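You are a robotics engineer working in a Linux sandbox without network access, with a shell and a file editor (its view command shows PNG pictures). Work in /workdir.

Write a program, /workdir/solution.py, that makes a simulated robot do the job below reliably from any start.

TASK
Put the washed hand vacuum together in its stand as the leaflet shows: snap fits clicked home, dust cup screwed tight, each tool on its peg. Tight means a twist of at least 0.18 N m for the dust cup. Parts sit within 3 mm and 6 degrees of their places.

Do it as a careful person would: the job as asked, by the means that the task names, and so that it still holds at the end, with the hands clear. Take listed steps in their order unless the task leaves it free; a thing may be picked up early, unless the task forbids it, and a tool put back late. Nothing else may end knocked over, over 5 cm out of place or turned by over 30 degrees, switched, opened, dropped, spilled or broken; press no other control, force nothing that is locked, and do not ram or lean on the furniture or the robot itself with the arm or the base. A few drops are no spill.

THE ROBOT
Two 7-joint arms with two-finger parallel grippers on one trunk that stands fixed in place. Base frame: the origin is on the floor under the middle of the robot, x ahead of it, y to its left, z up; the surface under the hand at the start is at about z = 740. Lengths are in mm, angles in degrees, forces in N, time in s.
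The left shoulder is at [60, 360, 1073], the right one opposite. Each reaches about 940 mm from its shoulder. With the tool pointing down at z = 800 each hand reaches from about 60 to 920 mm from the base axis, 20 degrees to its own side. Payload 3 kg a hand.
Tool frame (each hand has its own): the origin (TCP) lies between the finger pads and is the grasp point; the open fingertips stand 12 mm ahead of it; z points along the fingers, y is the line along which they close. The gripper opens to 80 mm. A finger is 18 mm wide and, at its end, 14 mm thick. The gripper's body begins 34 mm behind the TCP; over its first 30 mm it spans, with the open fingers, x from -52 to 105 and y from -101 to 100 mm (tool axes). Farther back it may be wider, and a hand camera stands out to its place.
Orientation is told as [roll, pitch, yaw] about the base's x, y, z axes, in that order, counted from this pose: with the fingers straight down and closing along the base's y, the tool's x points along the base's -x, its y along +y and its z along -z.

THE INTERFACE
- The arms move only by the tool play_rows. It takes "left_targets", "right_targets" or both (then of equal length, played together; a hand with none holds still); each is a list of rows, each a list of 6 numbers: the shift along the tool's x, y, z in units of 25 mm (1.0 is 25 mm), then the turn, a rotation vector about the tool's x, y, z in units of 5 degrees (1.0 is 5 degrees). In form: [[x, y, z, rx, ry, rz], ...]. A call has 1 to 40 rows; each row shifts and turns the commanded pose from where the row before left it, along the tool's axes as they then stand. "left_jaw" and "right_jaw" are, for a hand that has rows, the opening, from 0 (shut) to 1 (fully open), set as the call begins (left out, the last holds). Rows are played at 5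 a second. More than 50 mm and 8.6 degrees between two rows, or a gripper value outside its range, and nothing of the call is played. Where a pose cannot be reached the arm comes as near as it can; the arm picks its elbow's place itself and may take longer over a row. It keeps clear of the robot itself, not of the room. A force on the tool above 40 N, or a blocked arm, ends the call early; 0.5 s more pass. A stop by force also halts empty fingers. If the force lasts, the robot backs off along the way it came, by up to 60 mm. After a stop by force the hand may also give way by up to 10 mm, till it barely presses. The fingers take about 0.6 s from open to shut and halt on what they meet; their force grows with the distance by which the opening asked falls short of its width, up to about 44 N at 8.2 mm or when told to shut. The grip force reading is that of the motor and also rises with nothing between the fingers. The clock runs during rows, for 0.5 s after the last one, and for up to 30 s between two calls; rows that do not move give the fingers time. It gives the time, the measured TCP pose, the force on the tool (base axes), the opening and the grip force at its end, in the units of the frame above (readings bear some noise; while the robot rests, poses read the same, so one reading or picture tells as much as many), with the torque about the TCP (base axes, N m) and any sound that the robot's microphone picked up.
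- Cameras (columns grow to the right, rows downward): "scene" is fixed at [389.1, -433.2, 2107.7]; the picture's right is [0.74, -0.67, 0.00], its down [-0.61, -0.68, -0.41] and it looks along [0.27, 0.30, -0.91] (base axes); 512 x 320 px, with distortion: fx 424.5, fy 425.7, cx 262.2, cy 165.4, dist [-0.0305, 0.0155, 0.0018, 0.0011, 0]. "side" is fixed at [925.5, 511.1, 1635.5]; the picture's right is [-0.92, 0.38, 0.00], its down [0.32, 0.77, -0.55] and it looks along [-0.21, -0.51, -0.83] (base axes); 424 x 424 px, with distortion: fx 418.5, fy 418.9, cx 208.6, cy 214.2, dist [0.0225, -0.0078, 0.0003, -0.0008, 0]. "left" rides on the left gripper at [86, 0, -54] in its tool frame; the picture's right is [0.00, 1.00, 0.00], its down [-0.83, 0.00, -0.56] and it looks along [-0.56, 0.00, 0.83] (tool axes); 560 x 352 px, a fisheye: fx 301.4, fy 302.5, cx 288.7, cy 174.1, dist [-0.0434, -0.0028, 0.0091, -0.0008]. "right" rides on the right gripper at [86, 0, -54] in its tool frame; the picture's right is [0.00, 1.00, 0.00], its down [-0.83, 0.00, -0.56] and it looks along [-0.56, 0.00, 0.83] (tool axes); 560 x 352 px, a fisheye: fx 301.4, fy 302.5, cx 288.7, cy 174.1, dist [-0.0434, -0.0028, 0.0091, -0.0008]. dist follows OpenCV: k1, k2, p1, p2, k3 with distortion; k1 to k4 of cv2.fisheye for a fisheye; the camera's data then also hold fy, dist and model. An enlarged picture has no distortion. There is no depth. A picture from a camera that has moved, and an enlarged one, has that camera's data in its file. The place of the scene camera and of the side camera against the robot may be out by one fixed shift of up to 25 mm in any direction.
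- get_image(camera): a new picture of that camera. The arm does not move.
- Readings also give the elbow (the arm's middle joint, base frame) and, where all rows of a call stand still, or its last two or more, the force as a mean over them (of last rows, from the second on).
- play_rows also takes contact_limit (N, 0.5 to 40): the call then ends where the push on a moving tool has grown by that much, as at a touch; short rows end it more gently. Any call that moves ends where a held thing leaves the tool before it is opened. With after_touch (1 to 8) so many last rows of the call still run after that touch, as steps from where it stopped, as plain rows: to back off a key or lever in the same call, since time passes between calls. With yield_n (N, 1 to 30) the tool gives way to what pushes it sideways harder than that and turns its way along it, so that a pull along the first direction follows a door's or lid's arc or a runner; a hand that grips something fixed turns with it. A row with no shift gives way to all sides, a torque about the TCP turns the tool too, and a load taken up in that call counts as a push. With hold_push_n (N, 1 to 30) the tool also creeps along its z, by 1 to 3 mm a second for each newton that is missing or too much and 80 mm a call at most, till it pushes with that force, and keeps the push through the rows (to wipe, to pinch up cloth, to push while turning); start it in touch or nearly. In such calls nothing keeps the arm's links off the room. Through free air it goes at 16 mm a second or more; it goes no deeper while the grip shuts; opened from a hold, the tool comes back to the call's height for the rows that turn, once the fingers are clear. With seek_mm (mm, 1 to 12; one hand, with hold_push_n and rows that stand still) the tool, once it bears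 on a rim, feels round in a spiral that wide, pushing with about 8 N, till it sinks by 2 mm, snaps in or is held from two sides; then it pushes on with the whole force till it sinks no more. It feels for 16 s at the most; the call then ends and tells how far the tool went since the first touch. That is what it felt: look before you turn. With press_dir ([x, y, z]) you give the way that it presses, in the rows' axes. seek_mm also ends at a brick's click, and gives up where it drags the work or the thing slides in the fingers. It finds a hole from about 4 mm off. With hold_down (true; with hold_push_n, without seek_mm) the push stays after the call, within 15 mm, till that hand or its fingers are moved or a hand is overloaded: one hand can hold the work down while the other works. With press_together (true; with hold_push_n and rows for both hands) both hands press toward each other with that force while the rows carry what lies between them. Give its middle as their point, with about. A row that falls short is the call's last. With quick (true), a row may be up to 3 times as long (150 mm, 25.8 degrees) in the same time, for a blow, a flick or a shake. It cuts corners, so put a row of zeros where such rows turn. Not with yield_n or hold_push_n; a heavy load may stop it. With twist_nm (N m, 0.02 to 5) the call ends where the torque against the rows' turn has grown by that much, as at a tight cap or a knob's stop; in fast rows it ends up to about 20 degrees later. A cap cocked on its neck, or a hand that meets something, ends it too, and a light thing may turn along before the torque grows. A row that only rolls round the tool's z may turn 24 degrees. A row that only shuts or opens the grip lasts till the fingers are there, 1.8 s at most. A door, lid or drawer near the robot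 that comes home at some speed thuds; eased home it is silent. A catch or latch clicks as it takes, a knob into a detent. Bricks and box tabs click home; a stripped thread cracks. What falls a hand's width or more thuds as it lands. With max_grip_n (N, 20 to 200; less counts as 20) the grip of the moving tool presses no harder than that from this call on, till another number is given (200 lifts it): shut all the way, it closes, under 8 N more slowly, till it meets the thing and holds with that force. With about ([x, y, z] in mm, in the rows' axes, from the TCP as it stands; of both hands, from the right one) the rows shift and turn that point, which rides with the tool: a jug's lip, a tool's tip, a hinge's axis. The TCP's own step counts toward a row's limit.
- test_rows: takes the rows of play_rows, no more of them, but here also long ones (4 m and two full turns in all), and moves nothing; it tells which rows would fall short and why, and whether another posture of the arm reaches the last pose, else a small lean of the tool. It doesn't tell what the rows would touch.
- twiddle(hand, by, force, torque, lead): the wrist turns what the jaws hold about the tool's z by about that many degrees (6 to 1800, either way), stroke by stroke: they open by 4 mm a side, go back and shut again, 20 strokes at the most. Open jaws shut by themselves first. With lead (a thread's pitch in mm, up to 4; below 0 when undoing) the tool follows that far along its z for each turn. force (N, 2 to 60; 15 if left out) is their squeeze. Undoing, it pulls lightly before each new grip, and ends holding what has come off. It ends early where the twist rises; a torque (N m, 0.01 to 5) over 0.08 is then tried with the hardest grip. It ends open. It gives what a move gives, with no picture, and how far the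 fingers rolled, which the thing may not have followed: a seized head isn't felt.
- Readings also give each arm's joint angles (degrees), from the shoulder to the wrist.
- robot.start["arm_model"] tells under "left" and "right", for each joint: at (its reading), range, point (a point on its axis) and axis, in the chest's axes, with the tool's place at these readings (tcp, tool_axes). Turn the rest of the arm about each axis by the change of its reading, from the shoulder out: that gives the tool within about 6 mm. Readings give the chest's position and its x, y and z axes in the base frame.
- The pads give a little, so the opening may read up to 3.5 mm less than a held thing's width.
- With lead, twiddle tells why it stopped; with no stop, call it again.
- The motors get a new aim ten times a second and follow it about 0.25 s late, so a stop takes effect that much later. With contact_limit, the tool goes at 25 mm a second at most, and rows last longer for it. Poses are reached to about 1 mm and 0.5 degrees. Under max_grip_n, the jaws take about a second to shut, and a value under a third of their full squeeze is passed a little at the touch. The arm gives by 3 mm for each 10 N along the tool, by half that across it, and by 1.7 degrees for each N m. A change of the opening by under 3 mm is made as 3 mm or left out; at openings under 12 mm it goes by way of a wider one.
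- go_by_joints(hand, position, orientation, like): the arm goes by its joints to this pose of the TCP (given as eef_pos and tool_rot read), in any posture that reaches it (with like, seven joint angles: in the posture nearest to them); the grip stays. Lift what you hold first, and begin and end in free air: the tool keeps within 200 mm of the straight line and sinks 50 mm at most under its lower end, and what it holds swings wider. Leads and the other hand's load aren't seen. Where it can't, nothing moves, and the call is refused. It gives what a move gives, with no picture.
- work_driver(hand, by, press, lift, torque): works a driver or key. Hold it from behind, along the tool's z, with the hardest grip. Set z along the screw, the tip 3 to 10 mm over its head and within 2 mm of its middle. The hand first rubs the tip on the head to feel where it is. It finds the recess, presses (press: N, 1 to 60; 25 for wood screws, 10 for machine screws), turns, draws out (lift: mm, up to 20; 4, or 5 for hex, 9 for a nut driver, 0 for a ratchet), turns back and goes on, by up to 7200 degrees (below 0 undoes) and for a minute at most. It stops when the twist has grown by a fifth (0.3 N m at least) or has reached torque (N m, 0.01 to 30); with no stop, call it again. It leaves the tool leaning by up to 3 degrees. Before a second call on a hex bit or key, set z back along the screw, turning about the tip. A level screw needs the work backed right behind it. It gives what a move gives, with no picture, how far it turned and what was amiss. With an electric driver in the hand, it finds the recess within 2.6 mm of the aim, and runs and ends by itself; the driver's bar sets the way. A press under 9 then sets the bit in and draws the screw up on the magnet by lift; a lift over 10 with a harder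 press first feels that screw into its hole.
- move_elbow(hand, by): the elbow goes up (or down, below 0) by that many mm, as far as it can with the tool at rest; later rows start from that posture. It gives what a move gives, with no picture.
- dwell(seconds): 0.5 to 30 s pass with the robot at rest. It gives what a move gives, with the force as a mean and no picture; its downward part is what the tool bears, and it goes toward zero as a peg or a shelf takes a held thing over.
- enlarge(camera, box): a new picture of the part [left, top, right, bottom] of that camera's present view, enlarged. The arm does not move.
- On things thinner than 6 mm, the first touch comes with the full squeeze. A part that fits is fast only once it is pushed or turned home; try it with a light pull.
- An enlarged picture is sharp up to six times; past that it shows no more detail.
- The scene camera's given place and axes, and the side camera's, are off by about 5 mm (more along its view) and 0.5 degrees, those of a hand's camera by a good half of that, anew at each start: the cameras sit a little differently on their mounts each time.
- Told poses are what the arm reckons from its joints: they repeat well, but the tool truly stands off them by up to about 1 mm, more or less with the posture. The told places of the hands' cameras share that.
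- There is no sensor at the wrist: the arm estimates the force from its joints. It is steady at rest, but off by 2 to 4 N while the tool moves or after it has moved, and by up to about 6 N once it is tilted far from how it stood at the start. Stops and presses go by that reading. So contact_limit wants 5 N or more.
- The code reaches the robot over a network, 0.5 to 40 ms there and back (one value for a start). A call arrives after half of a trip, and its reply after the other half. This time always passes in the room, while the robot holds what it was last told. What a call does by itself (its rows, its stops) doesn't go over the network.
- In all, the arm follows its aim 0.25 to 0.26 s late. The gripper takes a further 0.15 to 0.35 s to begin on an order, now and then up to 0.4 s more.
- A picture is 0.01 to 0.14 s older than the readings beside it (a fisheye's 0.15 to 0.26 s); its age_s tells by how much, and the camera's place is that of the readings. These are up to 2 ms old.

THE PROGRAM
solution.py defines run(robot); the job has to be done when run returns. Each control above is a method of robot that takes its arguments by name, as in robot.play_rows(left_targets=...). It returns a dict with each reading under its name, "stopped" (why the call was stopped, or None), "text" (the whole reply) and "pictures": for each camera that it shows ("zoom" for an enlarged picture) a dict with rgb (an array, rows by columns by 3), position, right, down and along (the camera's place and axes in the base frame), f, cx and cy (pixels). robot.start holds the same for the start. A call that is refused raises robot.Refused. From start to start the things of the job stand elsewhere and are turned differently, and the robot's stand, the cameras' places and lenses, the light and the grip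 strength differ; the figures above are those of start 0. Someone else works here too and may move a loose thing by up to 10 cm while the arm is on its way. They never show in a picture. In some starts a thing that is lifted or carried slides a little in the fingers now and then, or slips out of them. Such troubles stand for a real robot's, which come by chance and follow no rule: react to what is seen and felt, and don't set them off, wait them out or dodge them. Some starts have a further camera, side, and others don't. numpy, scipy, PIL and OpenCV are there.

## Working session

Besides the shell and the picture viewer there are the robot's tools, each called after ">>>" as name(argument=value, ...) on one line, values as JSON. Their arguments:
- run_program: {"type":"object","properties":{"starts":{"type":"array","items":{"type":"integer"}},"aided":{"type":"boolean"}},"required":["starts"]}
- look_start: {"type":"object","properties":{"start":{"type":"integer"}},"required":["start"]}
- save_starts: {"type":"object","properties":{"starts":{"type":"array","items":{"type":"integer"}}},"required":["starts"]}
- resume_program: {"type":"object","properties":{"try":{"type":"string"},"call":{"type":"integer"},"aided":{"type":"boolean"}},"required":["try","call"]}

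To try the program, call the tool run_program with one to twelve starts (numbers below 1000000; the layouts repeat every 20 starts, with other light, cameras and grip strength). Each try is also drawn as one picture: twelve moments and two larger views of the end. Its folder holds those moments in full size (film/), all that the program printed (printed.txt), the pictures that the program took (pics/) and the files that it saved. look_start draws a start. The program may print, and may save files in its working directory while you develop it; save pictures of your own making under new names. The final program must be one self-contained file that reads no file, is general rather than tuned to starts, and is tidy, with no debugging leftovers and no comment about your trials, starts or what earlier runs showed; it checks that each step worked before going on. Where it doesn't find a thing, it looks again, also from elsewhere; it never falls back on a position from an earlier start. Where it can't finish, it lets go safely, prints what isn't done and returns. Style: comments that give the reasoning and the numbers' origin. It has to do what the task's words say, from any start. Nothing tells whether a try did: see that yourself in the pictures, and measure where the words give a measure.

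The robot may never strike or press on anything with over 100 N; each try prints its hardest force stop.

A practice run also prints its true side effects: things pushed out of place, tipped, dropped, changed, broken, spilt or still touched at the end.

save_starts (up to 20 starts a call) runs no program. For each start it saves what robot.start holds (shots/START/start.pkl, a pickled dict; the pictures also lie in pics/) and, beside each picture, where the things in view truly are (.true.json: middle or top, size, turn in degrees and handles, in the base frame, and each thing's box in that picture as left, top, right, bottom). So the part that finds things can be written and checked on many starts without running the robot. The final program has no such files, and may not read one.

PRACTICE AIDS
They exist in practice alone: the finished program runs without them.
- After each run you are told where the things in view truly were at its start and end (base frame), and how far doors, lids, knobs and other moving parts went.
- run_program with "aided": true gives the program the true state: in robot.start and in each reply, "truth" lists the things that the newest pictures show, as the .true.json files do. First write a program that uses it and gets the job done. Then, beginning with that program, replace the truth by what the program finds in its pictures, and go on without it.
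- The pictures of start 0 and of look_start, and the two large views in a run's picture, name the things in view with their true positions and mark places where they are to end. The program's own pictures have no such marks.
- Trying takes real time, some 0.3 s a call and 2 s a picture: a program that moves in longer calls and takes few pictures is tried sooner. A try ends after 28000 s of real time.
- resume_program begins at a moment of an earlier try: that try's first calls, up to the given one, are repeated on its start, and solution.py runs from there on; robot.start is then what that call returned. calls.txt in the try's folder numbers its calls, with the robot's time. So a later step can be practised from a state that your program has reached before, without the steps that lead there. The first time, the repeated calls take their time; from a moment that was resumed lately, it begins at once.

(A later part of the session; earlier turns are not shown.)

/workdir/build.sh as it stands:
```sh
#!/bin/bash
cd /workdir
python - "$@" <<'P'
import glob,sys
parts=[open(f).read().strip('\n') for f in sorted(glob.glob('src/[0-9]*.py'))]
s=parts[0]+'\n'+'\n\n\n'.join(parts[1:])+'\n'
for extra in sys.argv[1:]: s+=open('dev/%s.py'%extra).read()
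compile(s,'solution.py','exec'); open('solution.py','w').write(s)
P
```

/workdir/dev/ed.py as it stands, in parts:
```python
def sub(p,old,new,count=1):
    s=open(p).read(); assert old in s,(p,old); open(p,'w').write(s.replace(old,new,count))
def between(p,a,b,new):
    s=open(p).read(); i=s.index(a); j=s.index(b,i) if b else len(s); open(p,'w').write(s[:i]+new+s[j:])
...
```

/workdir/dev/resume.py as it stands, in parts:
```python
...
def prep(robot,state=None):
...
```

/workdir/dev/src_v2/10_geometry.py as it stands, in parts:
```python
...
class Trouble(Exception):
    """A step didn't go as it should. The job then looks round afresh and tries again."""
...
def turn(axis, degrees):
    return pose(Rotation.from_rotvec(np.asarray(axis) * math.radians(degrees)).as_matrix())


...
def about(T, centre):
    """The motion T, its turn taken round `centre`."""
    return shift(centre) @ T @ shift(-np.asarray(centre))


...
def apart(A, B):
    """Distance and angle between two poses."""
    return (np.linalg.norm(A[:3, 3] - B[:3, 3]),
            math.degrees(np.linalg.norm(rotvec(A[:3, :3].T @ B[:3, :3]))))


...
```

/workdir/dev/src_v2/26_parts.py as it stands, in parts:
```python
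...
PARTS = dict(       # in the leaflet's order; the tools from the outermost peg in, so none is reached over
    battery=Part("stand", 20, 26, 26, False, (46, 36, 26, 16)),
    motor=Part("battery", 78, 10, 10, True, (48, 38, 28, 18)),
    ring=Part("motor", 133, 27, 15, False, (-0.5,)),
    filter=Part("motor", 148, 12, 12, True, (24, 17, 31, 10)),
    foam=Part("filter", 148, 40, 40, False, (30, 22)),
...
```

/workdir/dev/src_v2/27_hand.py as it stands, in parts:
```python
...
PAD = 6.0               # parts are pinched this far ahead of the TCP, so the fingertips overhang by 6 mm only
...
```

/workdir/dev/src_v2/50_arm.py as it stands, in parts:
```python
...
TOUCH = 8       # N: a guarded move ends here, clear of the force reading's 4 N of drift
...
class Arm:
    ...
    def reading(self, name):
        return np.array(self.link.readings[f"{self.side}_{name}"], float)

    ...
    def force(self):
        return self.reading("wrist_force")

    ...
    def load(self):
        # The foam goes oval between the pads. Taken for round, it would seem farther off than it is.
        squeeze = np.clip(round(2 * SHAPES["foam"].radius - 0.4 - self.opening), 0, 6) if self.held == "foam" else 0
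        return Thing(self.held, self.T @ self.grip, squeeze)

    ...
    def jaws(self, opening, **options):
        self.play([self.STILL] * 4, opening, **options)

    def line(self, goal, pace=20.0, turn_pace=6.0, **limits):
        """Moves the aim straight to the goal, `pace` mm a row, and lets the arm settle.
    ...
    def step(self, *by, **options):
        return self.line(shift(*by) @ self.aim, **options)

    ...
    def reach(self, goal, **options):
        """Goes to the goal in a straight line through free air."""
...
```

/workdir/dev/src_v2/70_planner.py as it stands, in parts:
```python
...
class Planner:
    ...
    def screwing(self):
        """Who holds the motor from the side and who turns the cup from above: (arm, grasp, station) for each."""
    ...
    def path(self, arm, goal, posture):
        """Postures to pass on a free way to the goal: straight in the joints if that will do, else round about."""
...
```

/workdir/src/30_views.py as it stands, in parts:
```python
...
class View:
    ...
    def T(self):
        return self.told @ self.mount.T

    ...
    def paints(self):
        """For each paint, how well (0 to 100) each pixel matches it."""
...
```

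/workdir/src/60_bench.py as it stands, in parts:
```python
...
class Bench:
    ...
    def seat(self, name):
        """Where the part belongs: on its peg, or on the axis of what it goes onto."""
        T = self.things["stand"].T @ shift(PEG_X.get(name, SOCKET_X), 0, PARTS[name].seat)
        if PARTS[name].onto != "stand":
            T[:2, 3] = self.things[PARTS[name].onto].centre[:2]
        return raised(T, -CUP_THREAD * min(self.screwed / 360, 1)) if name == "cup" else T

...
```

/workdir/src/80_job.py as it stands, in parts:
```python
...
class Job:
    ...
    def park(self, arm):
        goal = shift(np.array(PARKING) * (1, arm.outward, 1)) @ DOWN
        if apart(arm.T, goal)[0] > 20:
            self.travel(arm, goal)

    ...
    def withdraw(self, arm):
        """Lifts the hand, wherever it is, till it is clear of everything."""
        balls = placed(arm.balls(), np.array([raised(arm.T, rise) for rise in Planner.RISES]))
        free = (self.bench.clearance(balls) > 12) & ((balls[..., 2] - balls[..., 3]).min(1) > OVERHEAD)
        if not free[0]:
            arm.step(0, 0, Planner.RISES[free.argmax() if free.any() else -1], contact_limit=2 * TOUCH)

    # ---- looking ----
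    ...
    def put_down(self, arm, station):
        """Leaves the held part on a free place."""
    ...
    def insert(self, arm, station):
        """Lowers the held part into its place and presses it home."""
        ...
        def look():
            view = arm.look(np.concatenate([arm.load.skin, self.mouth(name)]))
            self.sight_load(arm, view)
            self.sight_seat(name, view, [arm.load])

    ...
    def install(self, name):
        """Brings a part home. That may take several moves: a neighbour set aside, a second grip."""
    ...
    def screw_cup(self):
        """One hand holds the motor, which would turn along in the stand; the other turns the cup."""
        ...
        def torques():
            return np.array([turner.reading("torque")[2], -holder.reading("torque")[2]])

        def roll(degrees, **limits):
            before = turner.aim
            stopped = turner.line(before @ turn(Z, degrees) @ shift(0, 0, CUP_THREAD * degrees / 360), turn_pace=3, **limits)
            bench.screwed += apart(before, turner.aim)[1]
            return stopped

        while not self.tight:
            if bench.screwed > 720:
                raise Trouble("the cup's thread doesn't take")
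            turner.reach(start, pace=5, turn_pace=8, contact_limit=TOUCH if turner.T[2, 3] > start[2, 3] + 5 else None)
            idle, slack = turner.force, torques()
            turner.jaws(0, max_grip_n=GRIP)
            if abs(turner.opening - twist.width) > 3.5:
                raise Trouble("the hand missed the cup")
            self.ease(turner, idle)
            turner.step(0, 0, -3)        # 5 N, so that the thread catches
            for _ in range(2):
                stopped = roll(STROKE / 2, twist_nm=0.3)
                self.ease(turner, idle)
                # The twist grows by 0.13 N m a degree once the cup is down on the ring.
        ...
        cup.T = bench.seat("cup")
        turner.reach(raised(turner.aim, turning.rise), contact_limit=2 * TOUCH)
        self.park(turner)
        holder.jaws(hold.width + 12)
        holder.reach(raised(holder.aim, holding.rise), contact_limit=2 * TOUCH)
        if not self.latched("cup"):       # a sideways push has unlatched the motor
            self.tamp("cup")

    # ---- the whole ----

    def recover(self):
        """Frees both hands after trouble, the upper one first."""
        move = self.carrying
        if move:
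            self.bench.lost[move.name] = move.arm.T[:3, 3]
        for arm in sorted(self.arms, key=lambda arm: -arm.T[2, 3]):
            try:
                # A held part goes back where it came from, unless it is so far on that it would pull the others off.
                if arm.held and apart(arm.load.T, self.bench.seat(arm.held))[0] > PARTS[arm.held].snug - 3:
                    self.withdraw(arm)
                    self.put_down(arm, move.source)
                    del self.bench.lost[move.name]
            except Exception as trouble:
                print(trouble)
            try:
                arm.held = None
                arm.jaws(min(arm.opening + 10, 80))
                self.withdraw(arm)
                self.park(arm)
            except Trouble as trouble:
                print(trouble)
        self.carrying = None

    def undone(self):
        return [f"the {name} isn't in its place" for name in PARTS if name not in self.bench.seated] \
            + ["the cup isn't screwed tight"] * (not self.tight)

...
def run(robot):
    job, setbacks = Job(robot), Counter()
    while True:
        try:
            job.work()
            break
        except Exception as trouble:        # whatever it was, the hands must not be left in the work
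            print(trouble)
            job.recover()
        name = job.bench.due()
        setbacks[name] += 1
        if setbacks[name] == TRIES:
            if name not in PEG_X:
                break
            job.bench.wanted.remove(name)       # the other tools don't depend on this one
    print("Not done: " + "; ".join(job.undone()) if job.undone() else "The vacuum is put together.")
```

>>> resume_program(try="068_start3018", call=507, aided=true)

```text
start 3018: the program ran to its end; ended at 895 s after 24 calls; force stops 0; side effects: vac motor is still touched; picture: runs/071_start3018/film.png
truly, at the start (base frame, mm): battery pack middle [798.0, 293.0, 780.0], turned -98.0 degrees; sealing ring middle [700.0, 205.0, 760.0], turned -98.0 degrees; foam sleeve middle [629.0, 280.0, 764.0], turned 157.0 degrees; mesh strainer middle [616.0, 217.0, 768.0], turned -98.0 degrees; extension tube middle [720.0, -250.0, 796.0], turned 93.0 degrees; crevice nozzle middle [582.0, -231.0, 782.0], turned 22.0 degrees; dusting brush middle [672.0, -420.0, 772.0], turned -74.0 degrees; mattress nozzle middle [635.0, -328.0, 775.0], turned -10.0 degrees; motor unit middle [717.0, 330.0, 770.0], turned 4.0 degrees; pleated filter middle [817.0, 200.0, 758.0], turned 69.0 degrees; dust cup middle [800.0, -270.0, 770.0], turned 88.0 degrees; nose cone middle [813.0, -416.0, 765.0], turned -20.0 degrees; vacuum parts tray middle [707.0, 255.0, 751.0], turned -98.0 degrees; vacuum stand middle [728.0, -30.0, 763.0], turned -90.0 degrees; nozzle tray middle [728.0, -342.0, 745.0], turned -90.0 degrees
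truly, at the end (base frame, mm): battery pack middle [728.0, 64.0, 795.0], turned -127.0 degrees; sealing ring middle [730.0, 61.0, 877.0], turned -111.0 degrees; extension tube middle [720.0, -250.0, 796.0], turned 93.0 degrees; crevice nozzle middle [582.0, -231.0, 782.0], turned 22.0 degrees; dusting brush middle [672.0, -420.0, 772.0], turned -74.0 degrees; mattress nozzle middle [635.0, -328.0, 775.0], turned -10.0 degrees; motor unit middle [730.0, 62.0, 860.0], turned 124.0 degrees; dust cup middle [731.0, 59.0, 919.0], turned -102.0 degrees; nose cone middle [813.0, -416.0, 765.0], turned -20.0 degrees; vacuum stand middle [728.0, -30.0, 763.0], turned -90.0 degrees; vacuum parts tray middle [712.0, 253.0, 751.0], turned -98.0 degrees; vacuum leaflet middle [984.0, -30.0, 873.0], turned -91.0 degrees; nozzle tray middle [728.0, -342.0, 745.0], turned -90.0 degrees
open [([729.0, 61.0, 919.0], -102.0, 2)] [728.6  67.4 936.8] [-2.8  1.2 -1.8] [0.18 0.03 0.14] 63.8 0.1 | [ 2.9 -4.2  1. ] [0.14 0.2  0.39] []
down [([731.0, 58.0, 919.0], -102.0, 3)] [730.4  64.7 936.6] [-2.8  0.2 -0.8] [0.19 0.08 0.22] 64.2 0.0 | [ 0.2 -1.4  3. ] [-0.08  0.36  0.33] []
back [([731.0, 58.0, 919.0], -102.0, 3)] [730.4  64.5 936.6] [-2.3 -0.2 -1.1] [0.23 0.07 0.2 ] 64.2 0.0 | [-0.4 -1.1  3.2] [-0.08  0.33  0.33] []
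tilt [0. 1. 0.] 12 [([734.0, 59.0, 919.0], -103.0, 4)] [732.9  65.  936.8] [-0.3 -2.5 -1.1] [ 0.66 -0.56  0.06] 64.6 0.2 | [ 0.2 -2.1  3.3] [-0.36  0.26  0.48] []
back [([732.0, 59.0, 919.0], -102.0, 3)] [731.1  64.8 936.7] [ 0.2 -3.5 -1.9] [0.43 0.13 0.24] 64.2 0.0 | [-2.2 -0.6  2.9] [-0.31  0.35  0.37] []
tilt [0. 1. 0.] -12 [([732.0, 59.0, 919.0], -102.0, 3)] [729.9  64.1 936.2] [-1.7 -4.2 -1.3] [ 0.46 -0.07  0.3 ] 64.2 0.0 | [-1.9  0.2  1.7] [-0.29  0.24  0.31] []
back [([732.0, 59.0, 919.0], -102.0, 3)] [730.8  64.7 936.5] [-1.7 -4.3 -0.8] [ 0.58 -0.13  0.19] 64.2 0.0 | [-1.9  0.   1.8] [-0.28  0.24  0.32] []
tilt [1. 0. 0.] 12 [([731.0, 60.0, 919.0], -102.0, 2)] [730.4  65.6 936.2] [-2.5 -4.  -2.4] [ 0.35 -0.16  0.28] 64.6 1.0 | [-2.3  0.6  2.2] [-0.5   0.27  0.51] []
back [([731.0, 59.0, 919.0], -102.0, 3)] [730.9  64.6 936.4] [-3.7 -3.8 -2.2] [ 0.31 -0.28  0.25] 64.2 0.0 | [-2.7 -0.8  1.9] [-0.24  0.27  0.49] []
tilt [1. 0. 0.] -12 [([731.0, 59.0, 919.0], -102.0, 3)] [731.   63.2 936.4] [-1.5 -0.7 -1. ] [ 0.21 -0.11  0.28] 64.2 0.0 | [-2.7 -0.7  1.9] [-0.23  0.26  0.5 ] []
back [([731.0, 59.0, 919.0], -102.0, 3)] [730.9  64.7 936.6] [-1.9 -4.2 -1.6] [ 0.64 -0.24  0.04] 64.2 0.1 | [-2.5 -0.7  2. ] [-0.24  0.27  0.48] []
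```

```bash
cd /workdir; cut -c1-250 runs/071_start3018/log.txt
```

```text
1 play l n4 [728.6, 67.4, 936.8] [-1.1, -0.5, 14.6] F [-2.8, 1.2, -1.8] Tz 0.14 w 63.8 0.1 
2 play l n7 [730.4, 64.7, 936.6] [-1.7, -0.8, 14.6] F [-2.8, 0.2, -0.8] Tz 0.22 w 64.2 0.0 stopped in row 5 (left hand): the force on the tool changed by as much as was asked; the commanded pose now li
3 play l n4 [730.4, 64.5, 936.6] [-1.6, -0.8, 14.6] F [-2.3, -0.2, -1.1] Tz 0.2 w 64.2 0.0 
4 play l n10 [732.9, 65.0, 936.8] [-1.6, 10.1, 14.2] F [-0.3, -2.5, -1.1] Tz 0.06 w 64.6 0.2 
5 play l n10 [731.1, 64.8, 936.7] [-1.6, -0.8, 14.4] F [0.2, -3.5, -1.9] Tz 0.24 w 64.2 0.0 
6 play l n10 [729.9, 64.1, 936.2] [-1.6, -12.6, 15.0] F [-1.7, -4.2, -1.3] Tz 0.3 w 64.2 0.0 
7 play l n10 [730.8, 64.7, 936.5] [-1.3, -1.1, 14.4] F [-1.7, -4.3, -0.8] Tz 0.19 w 64.2 0.0 
8 play l n10 [730.4, 65.6, 936.2] [-13.6, -1.1, 14.4] F [-2.5, -4.0, -2.4] Tz 0.28 w 64.6 1.0 
9 play l n10 [730.9, 64.6, 936.4] [-1.6, -0.8, 14.8] F [-3.7, -3.8, -2.2] Tz 0.25 w 64.2 0.0 
10 play l n9 [731.0, 63.2, 936.4] [10.2, -1.0, 14.6] F [-1.5, -0.7, -1.0] Tz 0.28 w 64.2 0.0 
11 play l n9 [730.9, 64.7, 936.6] [-1.4, -0.9, 14.7] F [-1.9, -4.2, -1.6] Tz 0.04 w 64.2 0.1 
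```

```bash
cd /workdir; cat > dev/exp.py <<'E'

def run(robot):
    job=prep(robot,'068_start3018/state0433.pkl'); L,R=job.arms
    def cup():
        r=robot.get_image(camera='right')
        return [(t['centre'],t['yaw'],t['tilt']) for t in r.get('truth',[]) if t['name'] in('dust cup',)][0]
    def tr(tag):
        a=cup(); h=L.aim; L.line(h@turn(Z,15)); b=cup(); L.line(h)
        print(tag,a,'follows',b[1]-a[1],L.force,L.opening,L.reading('grip_force'),'|',R.force,job.link.sounds[3:])
        return abs(b[1]-a[1])<5
    L.jaws(0,max_grip_n=20); L.jaws(58); L.aim=L.T; tr('open')
    home=L.aim
    for d in (8,-8,15,-15,25,-25):
        L.line(home@about(turn(Y,d),PAD*Z),turn_pace=3,contact_limit=20)
        L.line(home,turn_pace=3,contact_limit=20)
        if tr('rock %d'%d): return
    for w in (62,66,70,75,80):
        L.jaws(w)
        if tr('open %d'%w): return
E
./build.sh debug resume exp
```

```text
(no output)
```

>>> resume_program(try="068_start3018", call=507, aided=true)

```text
start 3018: the program ran to its end; ended at 899 s after 26 calls; force stops 0; side effects: vac motor is still touched; picture: runs/072_start3018/film.png
truly, at the start (base frame, mm): battery pack middle [798.0, 293.0, 780.0], turned -98.0 degrees; sealing ring middle [700.0, 205.0, 760.0], turned -98.0 degrees; foam sleeve middle [629.0, 280.0, 764.0], turned 157.0 degrees; mesh strainer middle [616.0, 217.0, 768.0], turned -98.0 degrees; extension tube middle [720.0, -250.0, 796.0], turned 93.0 degrees; crevice nozzle middle [582.0, -231.0, 782.0], turned 22.0 degrees; dusting brush middle [672.0, -420.0, 772.0], turned -74.0 degrees; mattress nozzle middle [635.0, -328.0, 775.0], turned -10.0 degrees; motor unit middle [717.0, 330.0, 770.0], turned 4.0 degrees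; pleated filter middle [817.0, 200.0, 758.0], turned 69.0 degrees; dust cup middle [800.0, -270.0, 770.0], turned 88.0 degrees; nose cone middle [813.0, -416.0, 765.0], turned -20.0 degrees; vacuum parts tray middle [707.0, 255.0, 751.0], turned -98.0 degrees; vacuum stand middle [728.0, -30.0, 763.0], turned -90.0 degrees; nozzle tray middle [728.0, -342.0, 745.0], turned -90.0 degrees
truly, at the end (base frame, mm): battery pack middle [729.0, 65.0, 794.0], turned -127.0 degrees; sealing ring middle [729.0, 64.0, 877.0], turned -110.0 degrees; extension tube middle [720.0, -250.0, 796.0], turned 93.0 degrees; crevice nozzle middle [582.0, -231.0, 782.0], turned 22.0 degrees; dusting brush middle [672.0, -420.0, 772.0], turned -74.0 degrees; mattress nozzle middle [635.0, -328.0, 775.0], turned -10.0 degrees; motor unit middle [729.0, 64.0, 861.0], turned 124.0 degrees; dust cup middle [730.0, 62.0, 920.0], turned -102.0 degrees; nose cone middle [813.0, -416.0, 765.0], turned -20.0 degrees; vacuum stand middle [729.0, -30.0, 763.0], turned -90.0 degrees; vacuum parts tray middle [712.0, 253.0, 751.0], turned -98.0 degrees; vacuum leaflet middle [984.0, -30.0, 873.0], turned -91.0 degrees; nozzle tray middle [728.0, -342.0, 745.0], turned -90.0 degrees
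open ([729.0, 61.0, 919.0], -102.0, 2) follows -15.0 [-3.5 -0.1 13.6] 58.1 0.2 | [ 4.6 -4.4  1.4] []
rock 8 ([730.0, 61.0, 919.0], -102.0, 3) follows -15.0 [-2.1 -1.5 13.5] 58.5 0.0 | [ 3.  -2.2  0.9] []
rock -8 ([730.0, 61.0, 919.0], -102.0, 3) follows -15.0 [-1.1 -0.3 12.2] 58.5 0.0 | [ 4.7 -3.1  2.1] []
rock 15 ([731.0, 62.0, 920.0], -102.0, 2) follows 0.0 [-2.  -2.2 -2.4] 58.5 0.1 | [ 3.2 -3.5  3.9] []
```

```bash
cd /workdir; cat > /tmp/st.py <<'E'
import re,glob,numpy as np
out=[];lift=[];tot=[]
for f in sorted(glob.glob('runs/0[4-6]*/log.txt')):
    L=open(f).read().split('\n')
    for i,l in enumerate(L):
        if l.startswith('>> screw_cup'):
            rows=[]
            for m in L[i+1:]:
                if m[:2] in('>>','!!'): break
                g=re.match(r'(\d+) (play|go_b) (\w) n(\d+) (\[.*?\]) (\[.*?\]) F (\[.*?\]) Tz (\S+) w (\S+) (\S+)',m)
                if g: rows.append((g[2],g[3],int(g[4]),eval(g[5]),eval(g[6]),np.array(eval(g[7])),float(g[9]),m))
            n=0
            for a,b in zip(rows,rows[1:]):
                if a[1]==b[1] and b[0]=='play' and a[0]=='play' and 55<a[6]<60 and 55<b[6]<60 and abs(a[3][2]-937)<4:
                    if abs(b[3][2]-937)<4 and abs((a[4][2]-b[4][2]+180)%360-180)>30: out.append((*(b[5]-a[5]),f)); n+=1
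                    elif b[3][2]>945 or 'stopped' in b[7]: lift.append(('stopped' in b[7],f))
            tot.append(n)
d=np.array([o[:3] for o in out]); print(len(d),len(tot),np.bincount(tot)); print(np.percentile(d[:,2],[0,1,5,50,95,99,100]))
for o in out:
    if abs(o[2])>3.5: print(np.round(o[:3],1),o[3])
print(len(lift),[l for l in lift if l[0]])
E
python /tmp/st.py; ./ev.sh 068_start3010 | grep -n -B3 -A3 "light grip" | cut -c1-200 | head -30
```

```text
179 45 [ 1  0  0  4 35  4  0  1]
[-3.4   -2.454 -1.71  -0.2    2.07  10.276 14.6  ]
[-1.   4.2  7.3] runs/068_start3018/log.txt
[-3.1  3.   9.2] runs/068_start3018/log.txt
[-2.1  1.  10.1] runs/068_start3018/log.txt
[-2.8 -1.7  9.8] runs/068_start3018/log.txt
[-1.3  1.7 10.9] runs/068_start3018/log.txt
[-2.2  1.8 14.6] runs/068_start3018/log.txt
43 []
27-301 >> install ring
28-302 >> take ring cost 1.2 rise 130 72 grasp [0.0,0.0,5.5,0.0,0.0,-1.0]
29-  f44 ring 0.85 e1; f45 ring 0.87 e0; f46 ring 0.81 e0
30:363 !! TROUBLE in take the jaws find no light grip
31:364 !! TROUBLE in install the jaws find no light grip
32-373 >> survey
33-432 >> install ring
34-433 >> take ring cost 2.0 rise 130 72 grasp [0.0,0.0,5.5,0.0,0.0,-1.0]
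```

```bash
cd /workdir; sed -n '312,364p' runs/068_start3010/log.txt | awk '{print $1,$(NF-1),$NF}' | tr '\n' ';'; sed -n 285,296p src/80_job.py; cat src/00_head.py
```

```text
265 58.9 0.0;266 48.8 0.1;267 53.8 0.0;268 48.8 0.1;269 53.8 0.0;270 48.8 0.0;271 53.8 0.1;272 48.0 0.1;273 53.8 0.0;274 48.0 0.0;275 53.8 0.0;276 48.0 0.0;277 53.8 0.0;278 48.0 0.1;279 53.8 0.1;280 48.0 0.1;281 53.8 0.0;282 47.2 1.8;283 54.2 0.1;284 47.2 0.2;285 54.2 0.1;286 47.2 0.1;287 54.2 0.2;288 47.2 0.0;289 54.2 0.1;290 47.2 3.8;291 54.2 0.0;292 47.2 0.3;293 54.2 0.1;294 47.2 0.2;295 54.2 0.0;296 47.2 3.8;297 54.2 0.1;298 47.2 0.1;299 54.2 0.1;300 47.2 0.1;301 54.2 0.1;302 47.2 3.2;303 54.2 0.1;304 47.2 0.1;305 54.2 0.0;306 47.2 3.5;307 54.2 0.0;308 47.2 0.0;309 54.2 0.0;310 47.2 0.0;311 54.2 0.1;312 47.2 3.5;313 54.2 0.1;314 47.2 0.2;315 54.2 0.0;!! light grip;!! light grip;        return self.link.sounds.count("snap") - self.link.sounds.count("pop") >= due

    def press(self, arm, name, idle, force, depth):
        """Pushes straight down, up to that force, by `depth` at most or till the awaited click; then eases off."""
        start, aim, awaited = arm.T[:3, 3], arm.aim, not self.latched(name)
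        for _ in range(16):
            load, moved = arm.force - idle, arm.T[:3, 3] - start
            if load[2] > force - 1 or -moved[2] > depth or awaited and self.latched(name):
                break
            # Under load the arm also gives sideways; that would tip the work, so it is steered back.
            if arm.step(*0.7 * (load / STIFFNESS - moved)[:2], -min(2.5, (force - load[2]) / STIFFNESS[2])):
                break
"""Puts the hand vacuum together in its stand, in the order of the leaflet.

The leaflet's steps: battery into the stand's socket; motor unit onto it (click); sealing ring; pleated
filter, hole down (click); foam sleeve; mesh strainer; dust cup (screwed tight); nose cone (click); the
four tools onto their pegs.

How it is done:
- The hand cameras look over the table, and known shapes are fitted to the edges in their pictures. The
  fixed cameras aren't used: they may be out by 25 mm, and the fits want about 1 mm.
- A planner picks hand, grasp and posture for each part, and sets it down for a second grip if it lies
  so that no hand can bring it home in one go.
- Before a part is lowered, one picture shows both it and what it goes onto, so that the errors of the
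  camera and of the arm drop out. All moves near things end at a light touch.
- Each step is checked: by a picture, by the click of a snap fit, by the twist on the cup. After any
  trouble the hands are freed, the table is mapped afresh, and the job goes on from what is then seen.
"""
```

```bash
cd /workdir; cp -r src dev/src_v3; cat > /tmp/e.py <<'E'
import sys; sys.path.insert(0,'dev')
from ed import *
sub(J,'''        """Lifts the hand, wherever it is, till it is clear of everything."""
''','''        """Lifts the hand, wherever it is, till it is clear of everything. Tells whether it got there."""
''')
sub(J,'''        if not free[0]:
            arm.step(0, 0, Planner.RISES[free.argmax() if free.any() else -1], contact_limit=2 * TOUCH)
''','''        return free[0] or not arm.step(0, 0, Planner.RISES[free.argmax() if free.any() else -1], contact_limit=2 * TOUCH)

    def rock(self, arm):
        """Rocks an open hand about the line through its pads: that peels off a part that clings to one of them."""
        level = arm.aim
        for degrees in (18, -18, 0):        # any farther, and the camera would dip to the height of the fingertips
            arm.line(level @ about(turn(Y, degrees), PAD * Z), turn_pace=3, contact_limit=2.5 * TOUCH)
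''')
sub(J,'''        while not self.tight:
            if bench.screwed > 720:
                raise Trouble("the cup's thread doesn't take")
            turner.reach(start, pace=5, turn_pace=8, contact_limit=TOUCH if turner.T[2, 3] > start[2, 3] + 5 else None)
            idle, slack = turner.force, torques()
''','''        turner.reach(start, pace=5, contact_limit=TOUCH)
        limit = bench.screwed + 720     # the thread has about one turn
        while not self.tight:
            if bench.screwed > limit:
                raise Trouble("the cup's thread doesn't take")
            idle = turner.force
            turner.reach(start, pace=5, turn_pace=8)
            if turner.force[2] - idle[2] > 5:       # nothing should bear on an open hand: the cup has turned back with it
                self.rock(turner)
            idle, slack = turner.force, torques()
''')
between(J,'''    def recover(self):''','''    def undone(self):''','''    def recover(self):
        """Frees both hands after trouble, the upper one first. Tells whether they came free."""
        move, free = self.carrying, True
        if move:
            self.bench.lost[move.name] = move.arm.T[:3, 3]
        for arm in sorted(self.arms, key=lambda arm: -arm.T[2, 3]):
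            try:
                # A held part goes back where it came from, unless it is so far on that it would pull the others off.
                if arm.held and apart(arm.load.T, self.bench.seat(arm.held))[0] > PARTS[arm.held].snug - 3:
                    self.withdraw(arm)
                    self.put_down(arm, move.source)
                    del self.bench.lost[move.name]
            except Exception as trouble:
                print(trouble)
            try:
                arm.held = None
                arm.jaws(min(arm.opening + 10, 80))
                free = free and self.work_free(arm)     # while the upper hand is caught, the lower one has no way out
                if free:
                    self.park(arm)
            except Trouble as trouble:
                print(trouble)
        self.carrying = None
        return free

''')
sub(J,'''    # ---- the whole ----
''','''    # ---- the whole ----

    def work_free(self, arm):
        """Lifts an open hand out of the work, rocking it where it is held back. Tells whether it came free."""
        for _ in range(4):
            if self.withdraw(arm):
                return True
            self.rock(arm)
        print(f"The {arm.side} hand is caught; it stays where it is, so as not to tear anything down.")
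        return False
''')
sub(J,'''            job.recover()
''','''            if not job.recover():
                break
''')
E
python /tmp/e.py; cat dev/ed.py; diff dev/src_v3/80_job.py src/80_job.py; grep -A12 ">> recover" runs/0[3-6]*/log.txt | grep "stopped" | cut -c1-220 | head -20
```

```text
def sub(p,old,new,count=1):
    s=open(p).read(); assert old in s,(p,old); open(p,'w').write(s.replace(old,new,count))
def between(p,a,b,new):
    s=open(p).read(); i=s.index(a); j=s.index(b,i) if b else len(s); open(p,'w').write(s[:i]+new+s[j:])
J='src/80_job.py'; B='src/60_bench.py'; P='src/70_planner.py'; A='src/50_arm.py'; V='src/30_views.py'; F='src/35_finder.py'
62c62
<         """Lifts the hand, wherever it is, till it is clear of everything."""
---
>         """Lifts the hand, wherever it is, till it is clear of everything. Tells whether it got there."""
65,66c65,71
<         if not free[0]:
<             arm.step(0, 0, Planner.RISES[free.argmax() if free.any() else -1], contact_limit=2 * TOUCH)
---
>         return free[0] or not arm.step(0, 0, Planner.RISES[free.argmax() if free.any() else -1], contact_limit=2 * TOUCH)
> 
>     def rock(self, arm):
>         """Rocks an open hand about the line through its pads: that peels off a part that clings to one of them."""
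>         level = arm.aim
>         for degrees in (18, -18, 0):        # any farther, and the camera would dip to the height of the fingertips
>             arm.line(level @ about(turn(Y, degrees), PAD * Z), turn_pace=3, contact_limit=2.5 * TOUCH)
502a508,509
>         turner.reach(start, pace=5, contact_limit=TOUCH)
>         limit = bench.screwed + 720     # the thread has about one turn
504c511
<             if bench.screwed > 720:
---
>             if bench.screwed > limit:
506c513,516
<             turner.reach(start, pace=5, turn_pace=8, contact_limit=TOUCH if turner.T[2, 3] > start[2, 3] + 5 else None)
---
>             idle = turner.force
>             turner.reach(start, pace=5, turn_pace=8)
>             if turner.force[2] - idle[2] > 5:       # nothing should bear on an open hand: the cup has turned back with it
>                 self.rock(turner)
535a546,554
>     def work_free(self, arm):
>         """Lifts an open hand out of the work, rocking it where it is held back. Tells whether it came free."""
>         for _ in range(4):
>             if self.withdraw(arm):
>                 return True
>             self.rock(arm)
>         print(f"The {arm.side} hand is caught; it stays where it is, so as not to tear anything down.")
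>         return False
> 
537,538c556,557
<         """Frees both hands after trouble, the upper one first."""
<         move = self.carrying
---
>         """Frees both hands after trouble, the upper one first. Tells whether they came free."""
>         move, free = self.carrying, True
553,554c572,574
<                 self.withdraw(arm)
<                 self.park(arm)
---
>                 free = free and self.work_free(arm)     # while the upper hand is caught, the lower one has no way out
>                 if free:
>                     self.park(arm)
557a578
>         return free
585c606,607
<             job.recover()
---
>             if not job.recover():
>                 break
runs/030_start0/log.txt-624 play l n10 [665.2, 199.9, 795.5] [0.0, -2.4, -15.1] F [-0.2, 0.1, 1.3] Tz -0.05 w 38.6 28.4 stopped in row 5 (left hand): the force on the tool changed by as much as was asked; the commanded p
runs/030_start0/log.txt-704 play l n9 [662.0, 200.3, 808.3] [0.0, -1.7, -14.8] F [-0.3, -1.0, 1.6] Tz -0.02 w 38.1 23.7 stopped in row 6 (left hand): the force on the tool changed by as much as was asked; the commanded p
runs/030_start0/log.txt-!! TROUBLE in put_down the left arm was stopped in row 6 (left hand): the force on the tool changed by as much as was asked; the commanded pose now lies on the row's line, as far along as the tool
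runs/066_start3003/log.txt-791 play l n4 [420.2, 419.8, 1060.5] [0.0, 0.1, -0.2] F [0.5, -0.5, -0.1] Tz 0.11 w 58.4 0.5 stopped in row 1 (right hand): the held thing left the tool; the commanded pose is now the measured 
runs/068_start3018/log.txt-525 play l n6 [727.6, 65.2, 936.2] [0.2, 1.1, -87.1] F [1.7, 0.3, -4.8] Tz 0.15 w 66.9 0.1 stopped in row 2 (left hand): the force on the tool changed by as much as was asked; the commanded pos
runs/068_start3018/log.txt-527 play l n13 [722.0, 73.9, 938.7] [0.5, 0.6, -84.9] F [0.5, -2.2, -3.3] Tz 0.17 w 67.3 0.1 stopped in row 2 (left hand): the force on the tool changed by as much as was asked (hand on the oth
runs/068_start3018/log.txt-529 play r n12 [711.6, 73.2, 866.3] [13.0, 88.1, 178.4] F [-1.6, -2.0, -1.2] Tz 0.47 w 58.1 0.0 stopped in row 3 (right hand): the force on the tool changed by as much as was asked (hand on the
runs/068_start3018/log.txt-531 play r n18 [707.8, 66.7, 869.4] [-21.5, 87.6, 141.7] F [-0.8, 0.8, -1.6] Tz 0.29 w 58.1 0.1 stopped in row 2 (right hand): the force on the tool changed by as much as was asked (hand on the
```

```bash
cd /workdir; cat > /tmp/e.py <<'E'
import sys; sys.path.insert(0,'dev')
from ed import *
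sub(J,'till it is clear of everything. Tells whether it got there."""','till it is clear of everything; gives the reason if that was stopped."""')
sub(J,'''        return free[0] or not arm.step(0, 0, Planner.RISES[free.argmax() if free.any() else -1], contact_limit=2 * TOUCH)
''','''        return None if free[0] else arm.step(0, 0, Planner.RISES[free.argmax() if free.any() else -1], contact_limit=2 * TOUCH)
''')
sub(J,'''            if self.withdraw(arm):
                return True
            self.rock(arm)
''','''            stopped = self.withdraw(arm)
            if not stopped:
                return True
            if "left the tool" not in stopped:
                self.rock(arm)
''')
E
python /tmp/e.py
cat > dev/exp.py <<'E'

def run(robot):
    # continue the screwing from the stuck state: planner and approach are stubbed
    job=prep(robot,'068_start3018/state0433.pkl'); L,R=job.arms; b=job.bench
    for a in job.arms: a.look().paints()
    plan=job.planner.screwing(); print(plan[0][0].side,plan[1][0].side)
    job.planner.screwing=lambda: plan
    park=job.park; job.park=lambda arm: park(arm) if job.tight else None
    def cd(arm,thing,grasp,station,*a):
        thing.T=station.part; thing.T[:2,3]=(727,65.1) if thing.name=='motor' else (728,65)
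    come=job.come_down; job.come_down=cd
    job.screw_cup(); print(job.tight,b.screwed,job.link.sounds)
    job.come_down=come
    job.install('cone'); print(job.undone())
E
./build.sh debug resume exp
```

```text
(no output)
```

>>> resume_program(try="068_start3018", call=507, aided=true)

```text
start 3018: the program crashed; ended at 872 s after 6 calls; force stops 0; side effects: vac motor is still touched; vac cup is still touched; picture: runs/073_start3018/film.png
truly, at the start (base frame, mm): battery pack middle [798.0, 293.0, 780.0], turned -98.0 degrees; sealing ring middle [700.0, 205.0, 760.0], turned -98.0 degrees; foam sleeve middle [629.0, 280.0, 764.0], turned 157.0 degrees; mesh strainer middle [616.0, 217.0, 768.0], turned -98.0 degrees; extension tube middle [720.0, -250.0, 796.0], turned 93.0 degrees; crevice nozzle middle [582.0, -231.0, 782.0], turned 22.0 degrees; dusting brush middle [672.0, -420.0, 772.0], turned -74.0 degrees; mattress nozzle middle [635.0, -328.0, 775.0], turned -10.0 degrees; motor unit middle [717.0, 330.0, 770.0], turned 4.0 degrees; pleated filter middle [817.0, 200.0, 758.0], turned 69.0 degrees; dust cup middle [800.0, -270.0, 770.0], turned 88.0 degrees; nose cone middle [813.0, -416.0, 765.0], turned -20.0 degrees; vacuum parts tray middle [707.0, 255.0, 751.0], turned -98.0 degrees; vacuum stand middle [728.0, -30.0, 763.0], turned -90.0 degrees; nozzle tray middle [728.0, -342.0, 745.0], turned -90.0 degrees
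truly, at the end (base frame, mm): battery pack middle [729.0, 65.0, 794.0], turned -126.0 degrees; sealing ring middle [729.0, 63.0, 877.0], turned -110.0 degrees; extension tube middle [720.0, -250.0, 796.0], turned 93.0 degrees; crevice nozzle middle [582.0, -231.0, 782.0], turned 22.0 degrees; dusting brush middle [672.0, -420.0, 772.0], turned -74.0 degrees; mattress nozzle middle [635.0, -328.0, 775.0], turned -10.0 degrees; motor unit middle [729.0, 64.0, 861.0], turned 124.0 degrees; dust cup middle [729.0, 62.0, 920.0], turned -102.0 degrees; nose cone middle [813.0, -416.0, 765.0], turned -20.0 degrees; vacuum stand middle [729.0, -30.0, 763.0], turned -90.0 degrees; vacuum parts tray middle [712.0, 253.0, 751.0], turned -98.0 degrees; vacuum leaflet middle [984.0, -30.0, 873.0], turned -91.0 degrees; nozzle tray middle [728.0, -342.0, 745.0], turned -90.0 degrees
right left
Traceback (most recent call last):
  File "solution.py", line 2281, in run
    job.screw_cup(); print(job.tight,b.screwed,job.link.sounds)
    ~~~~~~~~~~~~~^^
  File "solution.py", line 2246, in g
    try: r=f(self,*a,**k)
           ~^^^^^^^^^^^^^
  File "solution.py", line 2081, in screw_cup
    holder.reach(motor.T @ hold.T, pace=5, contact_limit=TOUCH)
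    ~~~~~~~~~~~~^^^^^^^^^^^^^^^^^^^^^^^^^^^^^^^^^^^^^^^^^^^^^^^
  File "solution.py", line 1006, in reach
    if max(apart(self.aim, goal)) > 0.05 and self.must_go_on(self.line(goal, **options)):
                                             ~~~~~~~~~~~~~~~^^^^^^^^^^^^^^^^^^^^^^^^^^^^
  File "solution.py", line 997, in must_go_on
    raise Trouble(f"the {self.side} arm was {stopped}")
<run_path>.Trouble: the right arm was stopped in row 3 (right hand): the force on the tool changed by as much as was asked; the commanded pose now lies on the row's line, as far along as the tool got
```

```bash
cd /workdir; python - <<'E'
s=open('dev/exp.py').read()
s=s.replace("    job.screw_cup();","    reach=R.reach; R.reach=lambda *a,**k: reach(*a,**k) if job.tight else None\n    lr=L.reach; n=[0]\n    def lreach(*a,**k):\n        n[0]+=1\n        if n[0]>2: lr(*a,**k)\n    L.reach=lreach\n    job.screw_cup();")
open('dev/exp.py','w').write(s)
E
./build.sh debug resume exp
```

```text
(no output)
```

>>> resume_program(try="068_start3018", call=507, aided=true)

```text
start 3018: the program ran to its end; ended at 1131 s after 148 calls; force stops 0; side effects: none; picture: runs/074_start3018/film.png
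truly, at the start (base frame, mm): battery pack middle [798.0, 293.0, 780.0], turned -98.0 degrees; sealing ring middle [700.0, 205.0, 760.0], turned -98.0 degrees; foam sleeve middle [629.0, 280.0, 764.0], turned 157.0 degrees; mesh strainer middle [616.0, 217.0, 768.0], turned -98.0 degrees; extension tube middle [720.0, -250.0, 796.0], turned 93.0 degrees; crevice nozzle middle [582.0, -231.0, 782.0], turned 22.0 degrees; dusting brush middle [672.0, -420.0, 772.0], turned -74.0 degrees; mattress nozzle middle [635.0, -328.0, 775.0], turned -10.0 degrees; motor unit middle [717.0, 330.0, 770.0], turned 4.0 degrees; pleated filter middle [817.0, 200.0, 758.0], turned 69.0 degrees; dust cup middle [800.0, -270.0, 770.0], turned 88.0 degrees; nose cone middle [813.0, -416.0, 765.0], turned -20.0 degrees; vacuum parts tray middle [707.0, 255.0, 751.0], turned -98.0 degrees; vacuum stand middle [728.0, -30.0, 763.0], turned -90.0 degrees; nozzle tray middle [728.0, -342.0, 745.0], turned -90.0 degrees
truly, at the end (base frame, mm): battery pack middle [729.0, 65.0, 794.0], turned -127.0 degrees; sealing ring middle [729.0, 65.0, 876.0], turned -111.0 degrees; extension tube middle [720.0, -250.0, 796.0], turned 93.0 degrees; crevice nozzle middle [582.0, -231.0, 782.0], turned 22.0 degrees; dusting brush middle [672.0, -420.0, 772.0], turned -74.0 degrees; mattress nozzle middle [635.0, -328.0, 775.0], turned -10.0 degrees; motor unit middle [729.0, 65.0, 859.0], turned 124.0 degrees; dust cup middle [729.0, 65.0, 914.0], turned -120.0 degrees; nose cone middle [729.0, 65.0, 960.0], turned 13.0 degrees; vacuum stand middle [729.0, -30.0, 763.0], turned -90.0 degrees; vacuum leaflet middle [984.0, -30.0, 873.0], turned -91.0 degrees; vacuum parts tray middle [712.0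, 253.0, 751.0], turned -98.0 degrees
right left
True 473.97156869428943 ['snap', 'snap', 'pop', 'snap']
["the mattress isn't in its place", "the brush isn't in its place", "the crevice isn't in its place", "the tube isn't in its place"]
```

```bash
cd /workdir; head -24 runs/074_start3018/log.txt | cut -c1-170; grep -n "heard\|>>" runs/074_start3018/log.txt | cut -c1-170; grep heard runs/07[0-3]*/log.txt | cut -c1-200
```

```text
>> screw_cup cpu 1
3 play r n4 [723.4, 65.1, 832.6] [-7.1, 85.5, 157.7] F [5.5, -4.9, 1.5] Tz 0.65 w 48.3 19.7 
4 play l n4 [729.4, 63.4, 937.2] [-1.0, -0.6, 14.5] F [-1.6, -1.9, 13.0] Tz 0.2 w 48.6 29.6 
5 play l n4 [729.4, 63.4, 937.2] [-1.0, -0.6, 14.5] F [-1.7, -1.7, 13.4] Tz 0.21 w 48.6 29.6 
6 play l n4 [729.7, 63.3, 937.2] [-0.9, -0.6, 14.5] F [-3.5, -1.1, 17.7] Tz 0.2 w 48.6 29.5 
7 play l n19 [728.6, 62.5, 936.6] [-0.6, -0.7, -30.0] F [-2.8, -1.5, 17.5] Tz 0.29 w 48.6 29.4  heard: pop
8 play l n4 [728.6, 62.5, 936.6] [-0.6, -0.7, -30.0] F [-2.7, -1.8, 16.9] Tz 0.34 w 48.6 29.7 
9 play l n19 [727.5, 62.7, 936.2] [-0.4, 0.0, -75.0] F [-6.5, -0.9, 18.1] Tz 0.23 w 48.6 29.1 
10 play l n4 [727.3, 62.7, 936.2] [-0.3, 0.0, -75.0] F [-6.1, -0.6, 18.1] Tz 0.25 w 48.6 29.8 
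11 play l n4 [728.2, 64.0, 937.0] [-0.4, 0.1, -74.9] F [-1.9, -0.3, 0.1] Tz 0.18 w 57.4 0.0 
12 play l n15 [729.2, 64.2, 936.7] [-1.1, -0.9, 14.3] F [-3.3, -1.0, 16.6] Tz 0.22 w 57.4 0.1 
13 play l n4 [728.4, 64.7, 937.7] [-0.1, -0.4, 14.8] F [-1.5, -0.3, 13.7] Tz 0.08 w 57.4 0.0 
14 play l n9 [727.5, 65.7, 926.7] [1.1, 18.0, 15.0] F [-1.9, -2.1, -2.2] Tz 0.03 w 57.8 0.0 
15 play l n15 [723.9, 65.1, 926.6] [1.6, -17.7, 14.5] F [-2.9, -3.9, -2.0] Tz 0.31 w 57.8 0.0 
16 play l n9 [725.8, 65.6, 927.3] [1.3, 0.0, 14.9] F [0.1, -1.5, -1.4] Tz 0.11 w 57.8 0.0 
17 play l n4 [725.5, 65.3, 927.7] [1.2, 0.0, 14.8] F [0.3, -3.6, -1.2] Tz 0.11 w 48.6 29.9 
18 play l n4 [725.9, 65.3, 927.5] [1.2, 0.0, 14.8] F [-0.9, -3.3, 5.1] Tz 0.12 w 48.6 29.5 
19 play l n18 [726.8, 66.1, 927.0] [1.3, 0.6, -29.9] F [0.9, -3.7, 3.0] Tz 0.08 w 48.6 29.5 
20 play l n18 [727.2, 67.1, 927.0] [1.1, 0.8, -43.1] F [-1.8, -4.0, -1.1] Tz 0.31 w 48.6 30.1 stopped in row 6 (left hand): the torque grew by the amount asked; the comma
21 play l n4 [726.7, 66.8, 927.1] [1.3, 0.7, -43.1] F [0.2, -2.8, -1.7] Tz 0.33 w 48.6 29.2 
22 play l n4 [726.8, 66.8, 927.1] [1.3, 0.7, -44.4] F [0.0, -2.3, -1.9] Tz 0.33 w 48.6 29.6 
23 play l n4 [726.6, 66.4, 927.0] [1.4, 0.7, -45.7] F [0.6, -2.3, -2.1] Tz 0.26 w 48.6 29.4 
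24 play l n4 [727.0, 66.5, 927.0] [1.3, 0.7, -47.5] F [-1.5, -3.0, -3.1] Tz 0.21 w 48.6 30.3 
25 play l n4 [727.1, 66.6, 926.9] [1.3, 0.7, -49.0] F [-1.6, -2.5, -2.8] Tz 0.2 w 48.6 29.4 
1:>> screw_cup cpu 1
6:7 play l n19 [728.6, 62.5, 936.6] [-0.6, -0.7, -30.0] F [-2.8, -1.5, 17.5] Tz 0.29 w 48.6 29.4  heard: pop
74:>> tamp cup cpu 2
86:>> press left cup cpu 2
90:89 play l n4 [729.7, 64.1, 963.4] [0.0, -0.3, -30.3] F [-2.3, -1.7, 18.4] Tz 0.25 w 0.0 25.7  heard: snap
94:>> install cone cpu 2
95:>> take cone cost 0.3 rise 130 48 grasp [-1.04, 0.0, 42.41, 0.17, 0.0, -0.98] cpu 3
114:>> insert right cpu 4
145:>> press right cone cpu 5
150:142 play r n4 [728.4, 64.6, 986.3] [0.3, -11.3, 29.6] F [-0.4, -1.1, 16.9] Tz 0.22 w 16.7 29.4  heard: snap
154:>> secure cone right cpu 6
runs/070_start3018/log.txt:6 play l n13 [729.2, 66.1, 936.4] [-1.7, -1.4, 14.1] F [-2.2, -0.6, 16.6] Tz 0.13 w 69.2 0.0  heard: pop
runs/070_start3018/log.txt:9 play l n4 [728.8, 63.7, 937.0] [-0.9, -0.8, 14.9] F [-2.9, -4.4, 20.7] Tz 0.29 w 48.6 29.9  heard: snap
runs/072_start3018/log.txt:5 play l n6 [732.6, 65.0, 937.4] [-0.9, 5.9, 14.6] F [2.0, -1.7, 12.1] Tz 0.12 w 58.5 0.0  heard: pop
runs/073_start3018/log.txt:4 play r n4 [722.4, 66.6, 833.9] [-5.0, 86.2, 159.8] F [1.4, -1.2, 3.3] Tz 0.33 w 48.3 20.5 stopped in row 3 (right hand): the force on the tool changed by as much as was as
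```

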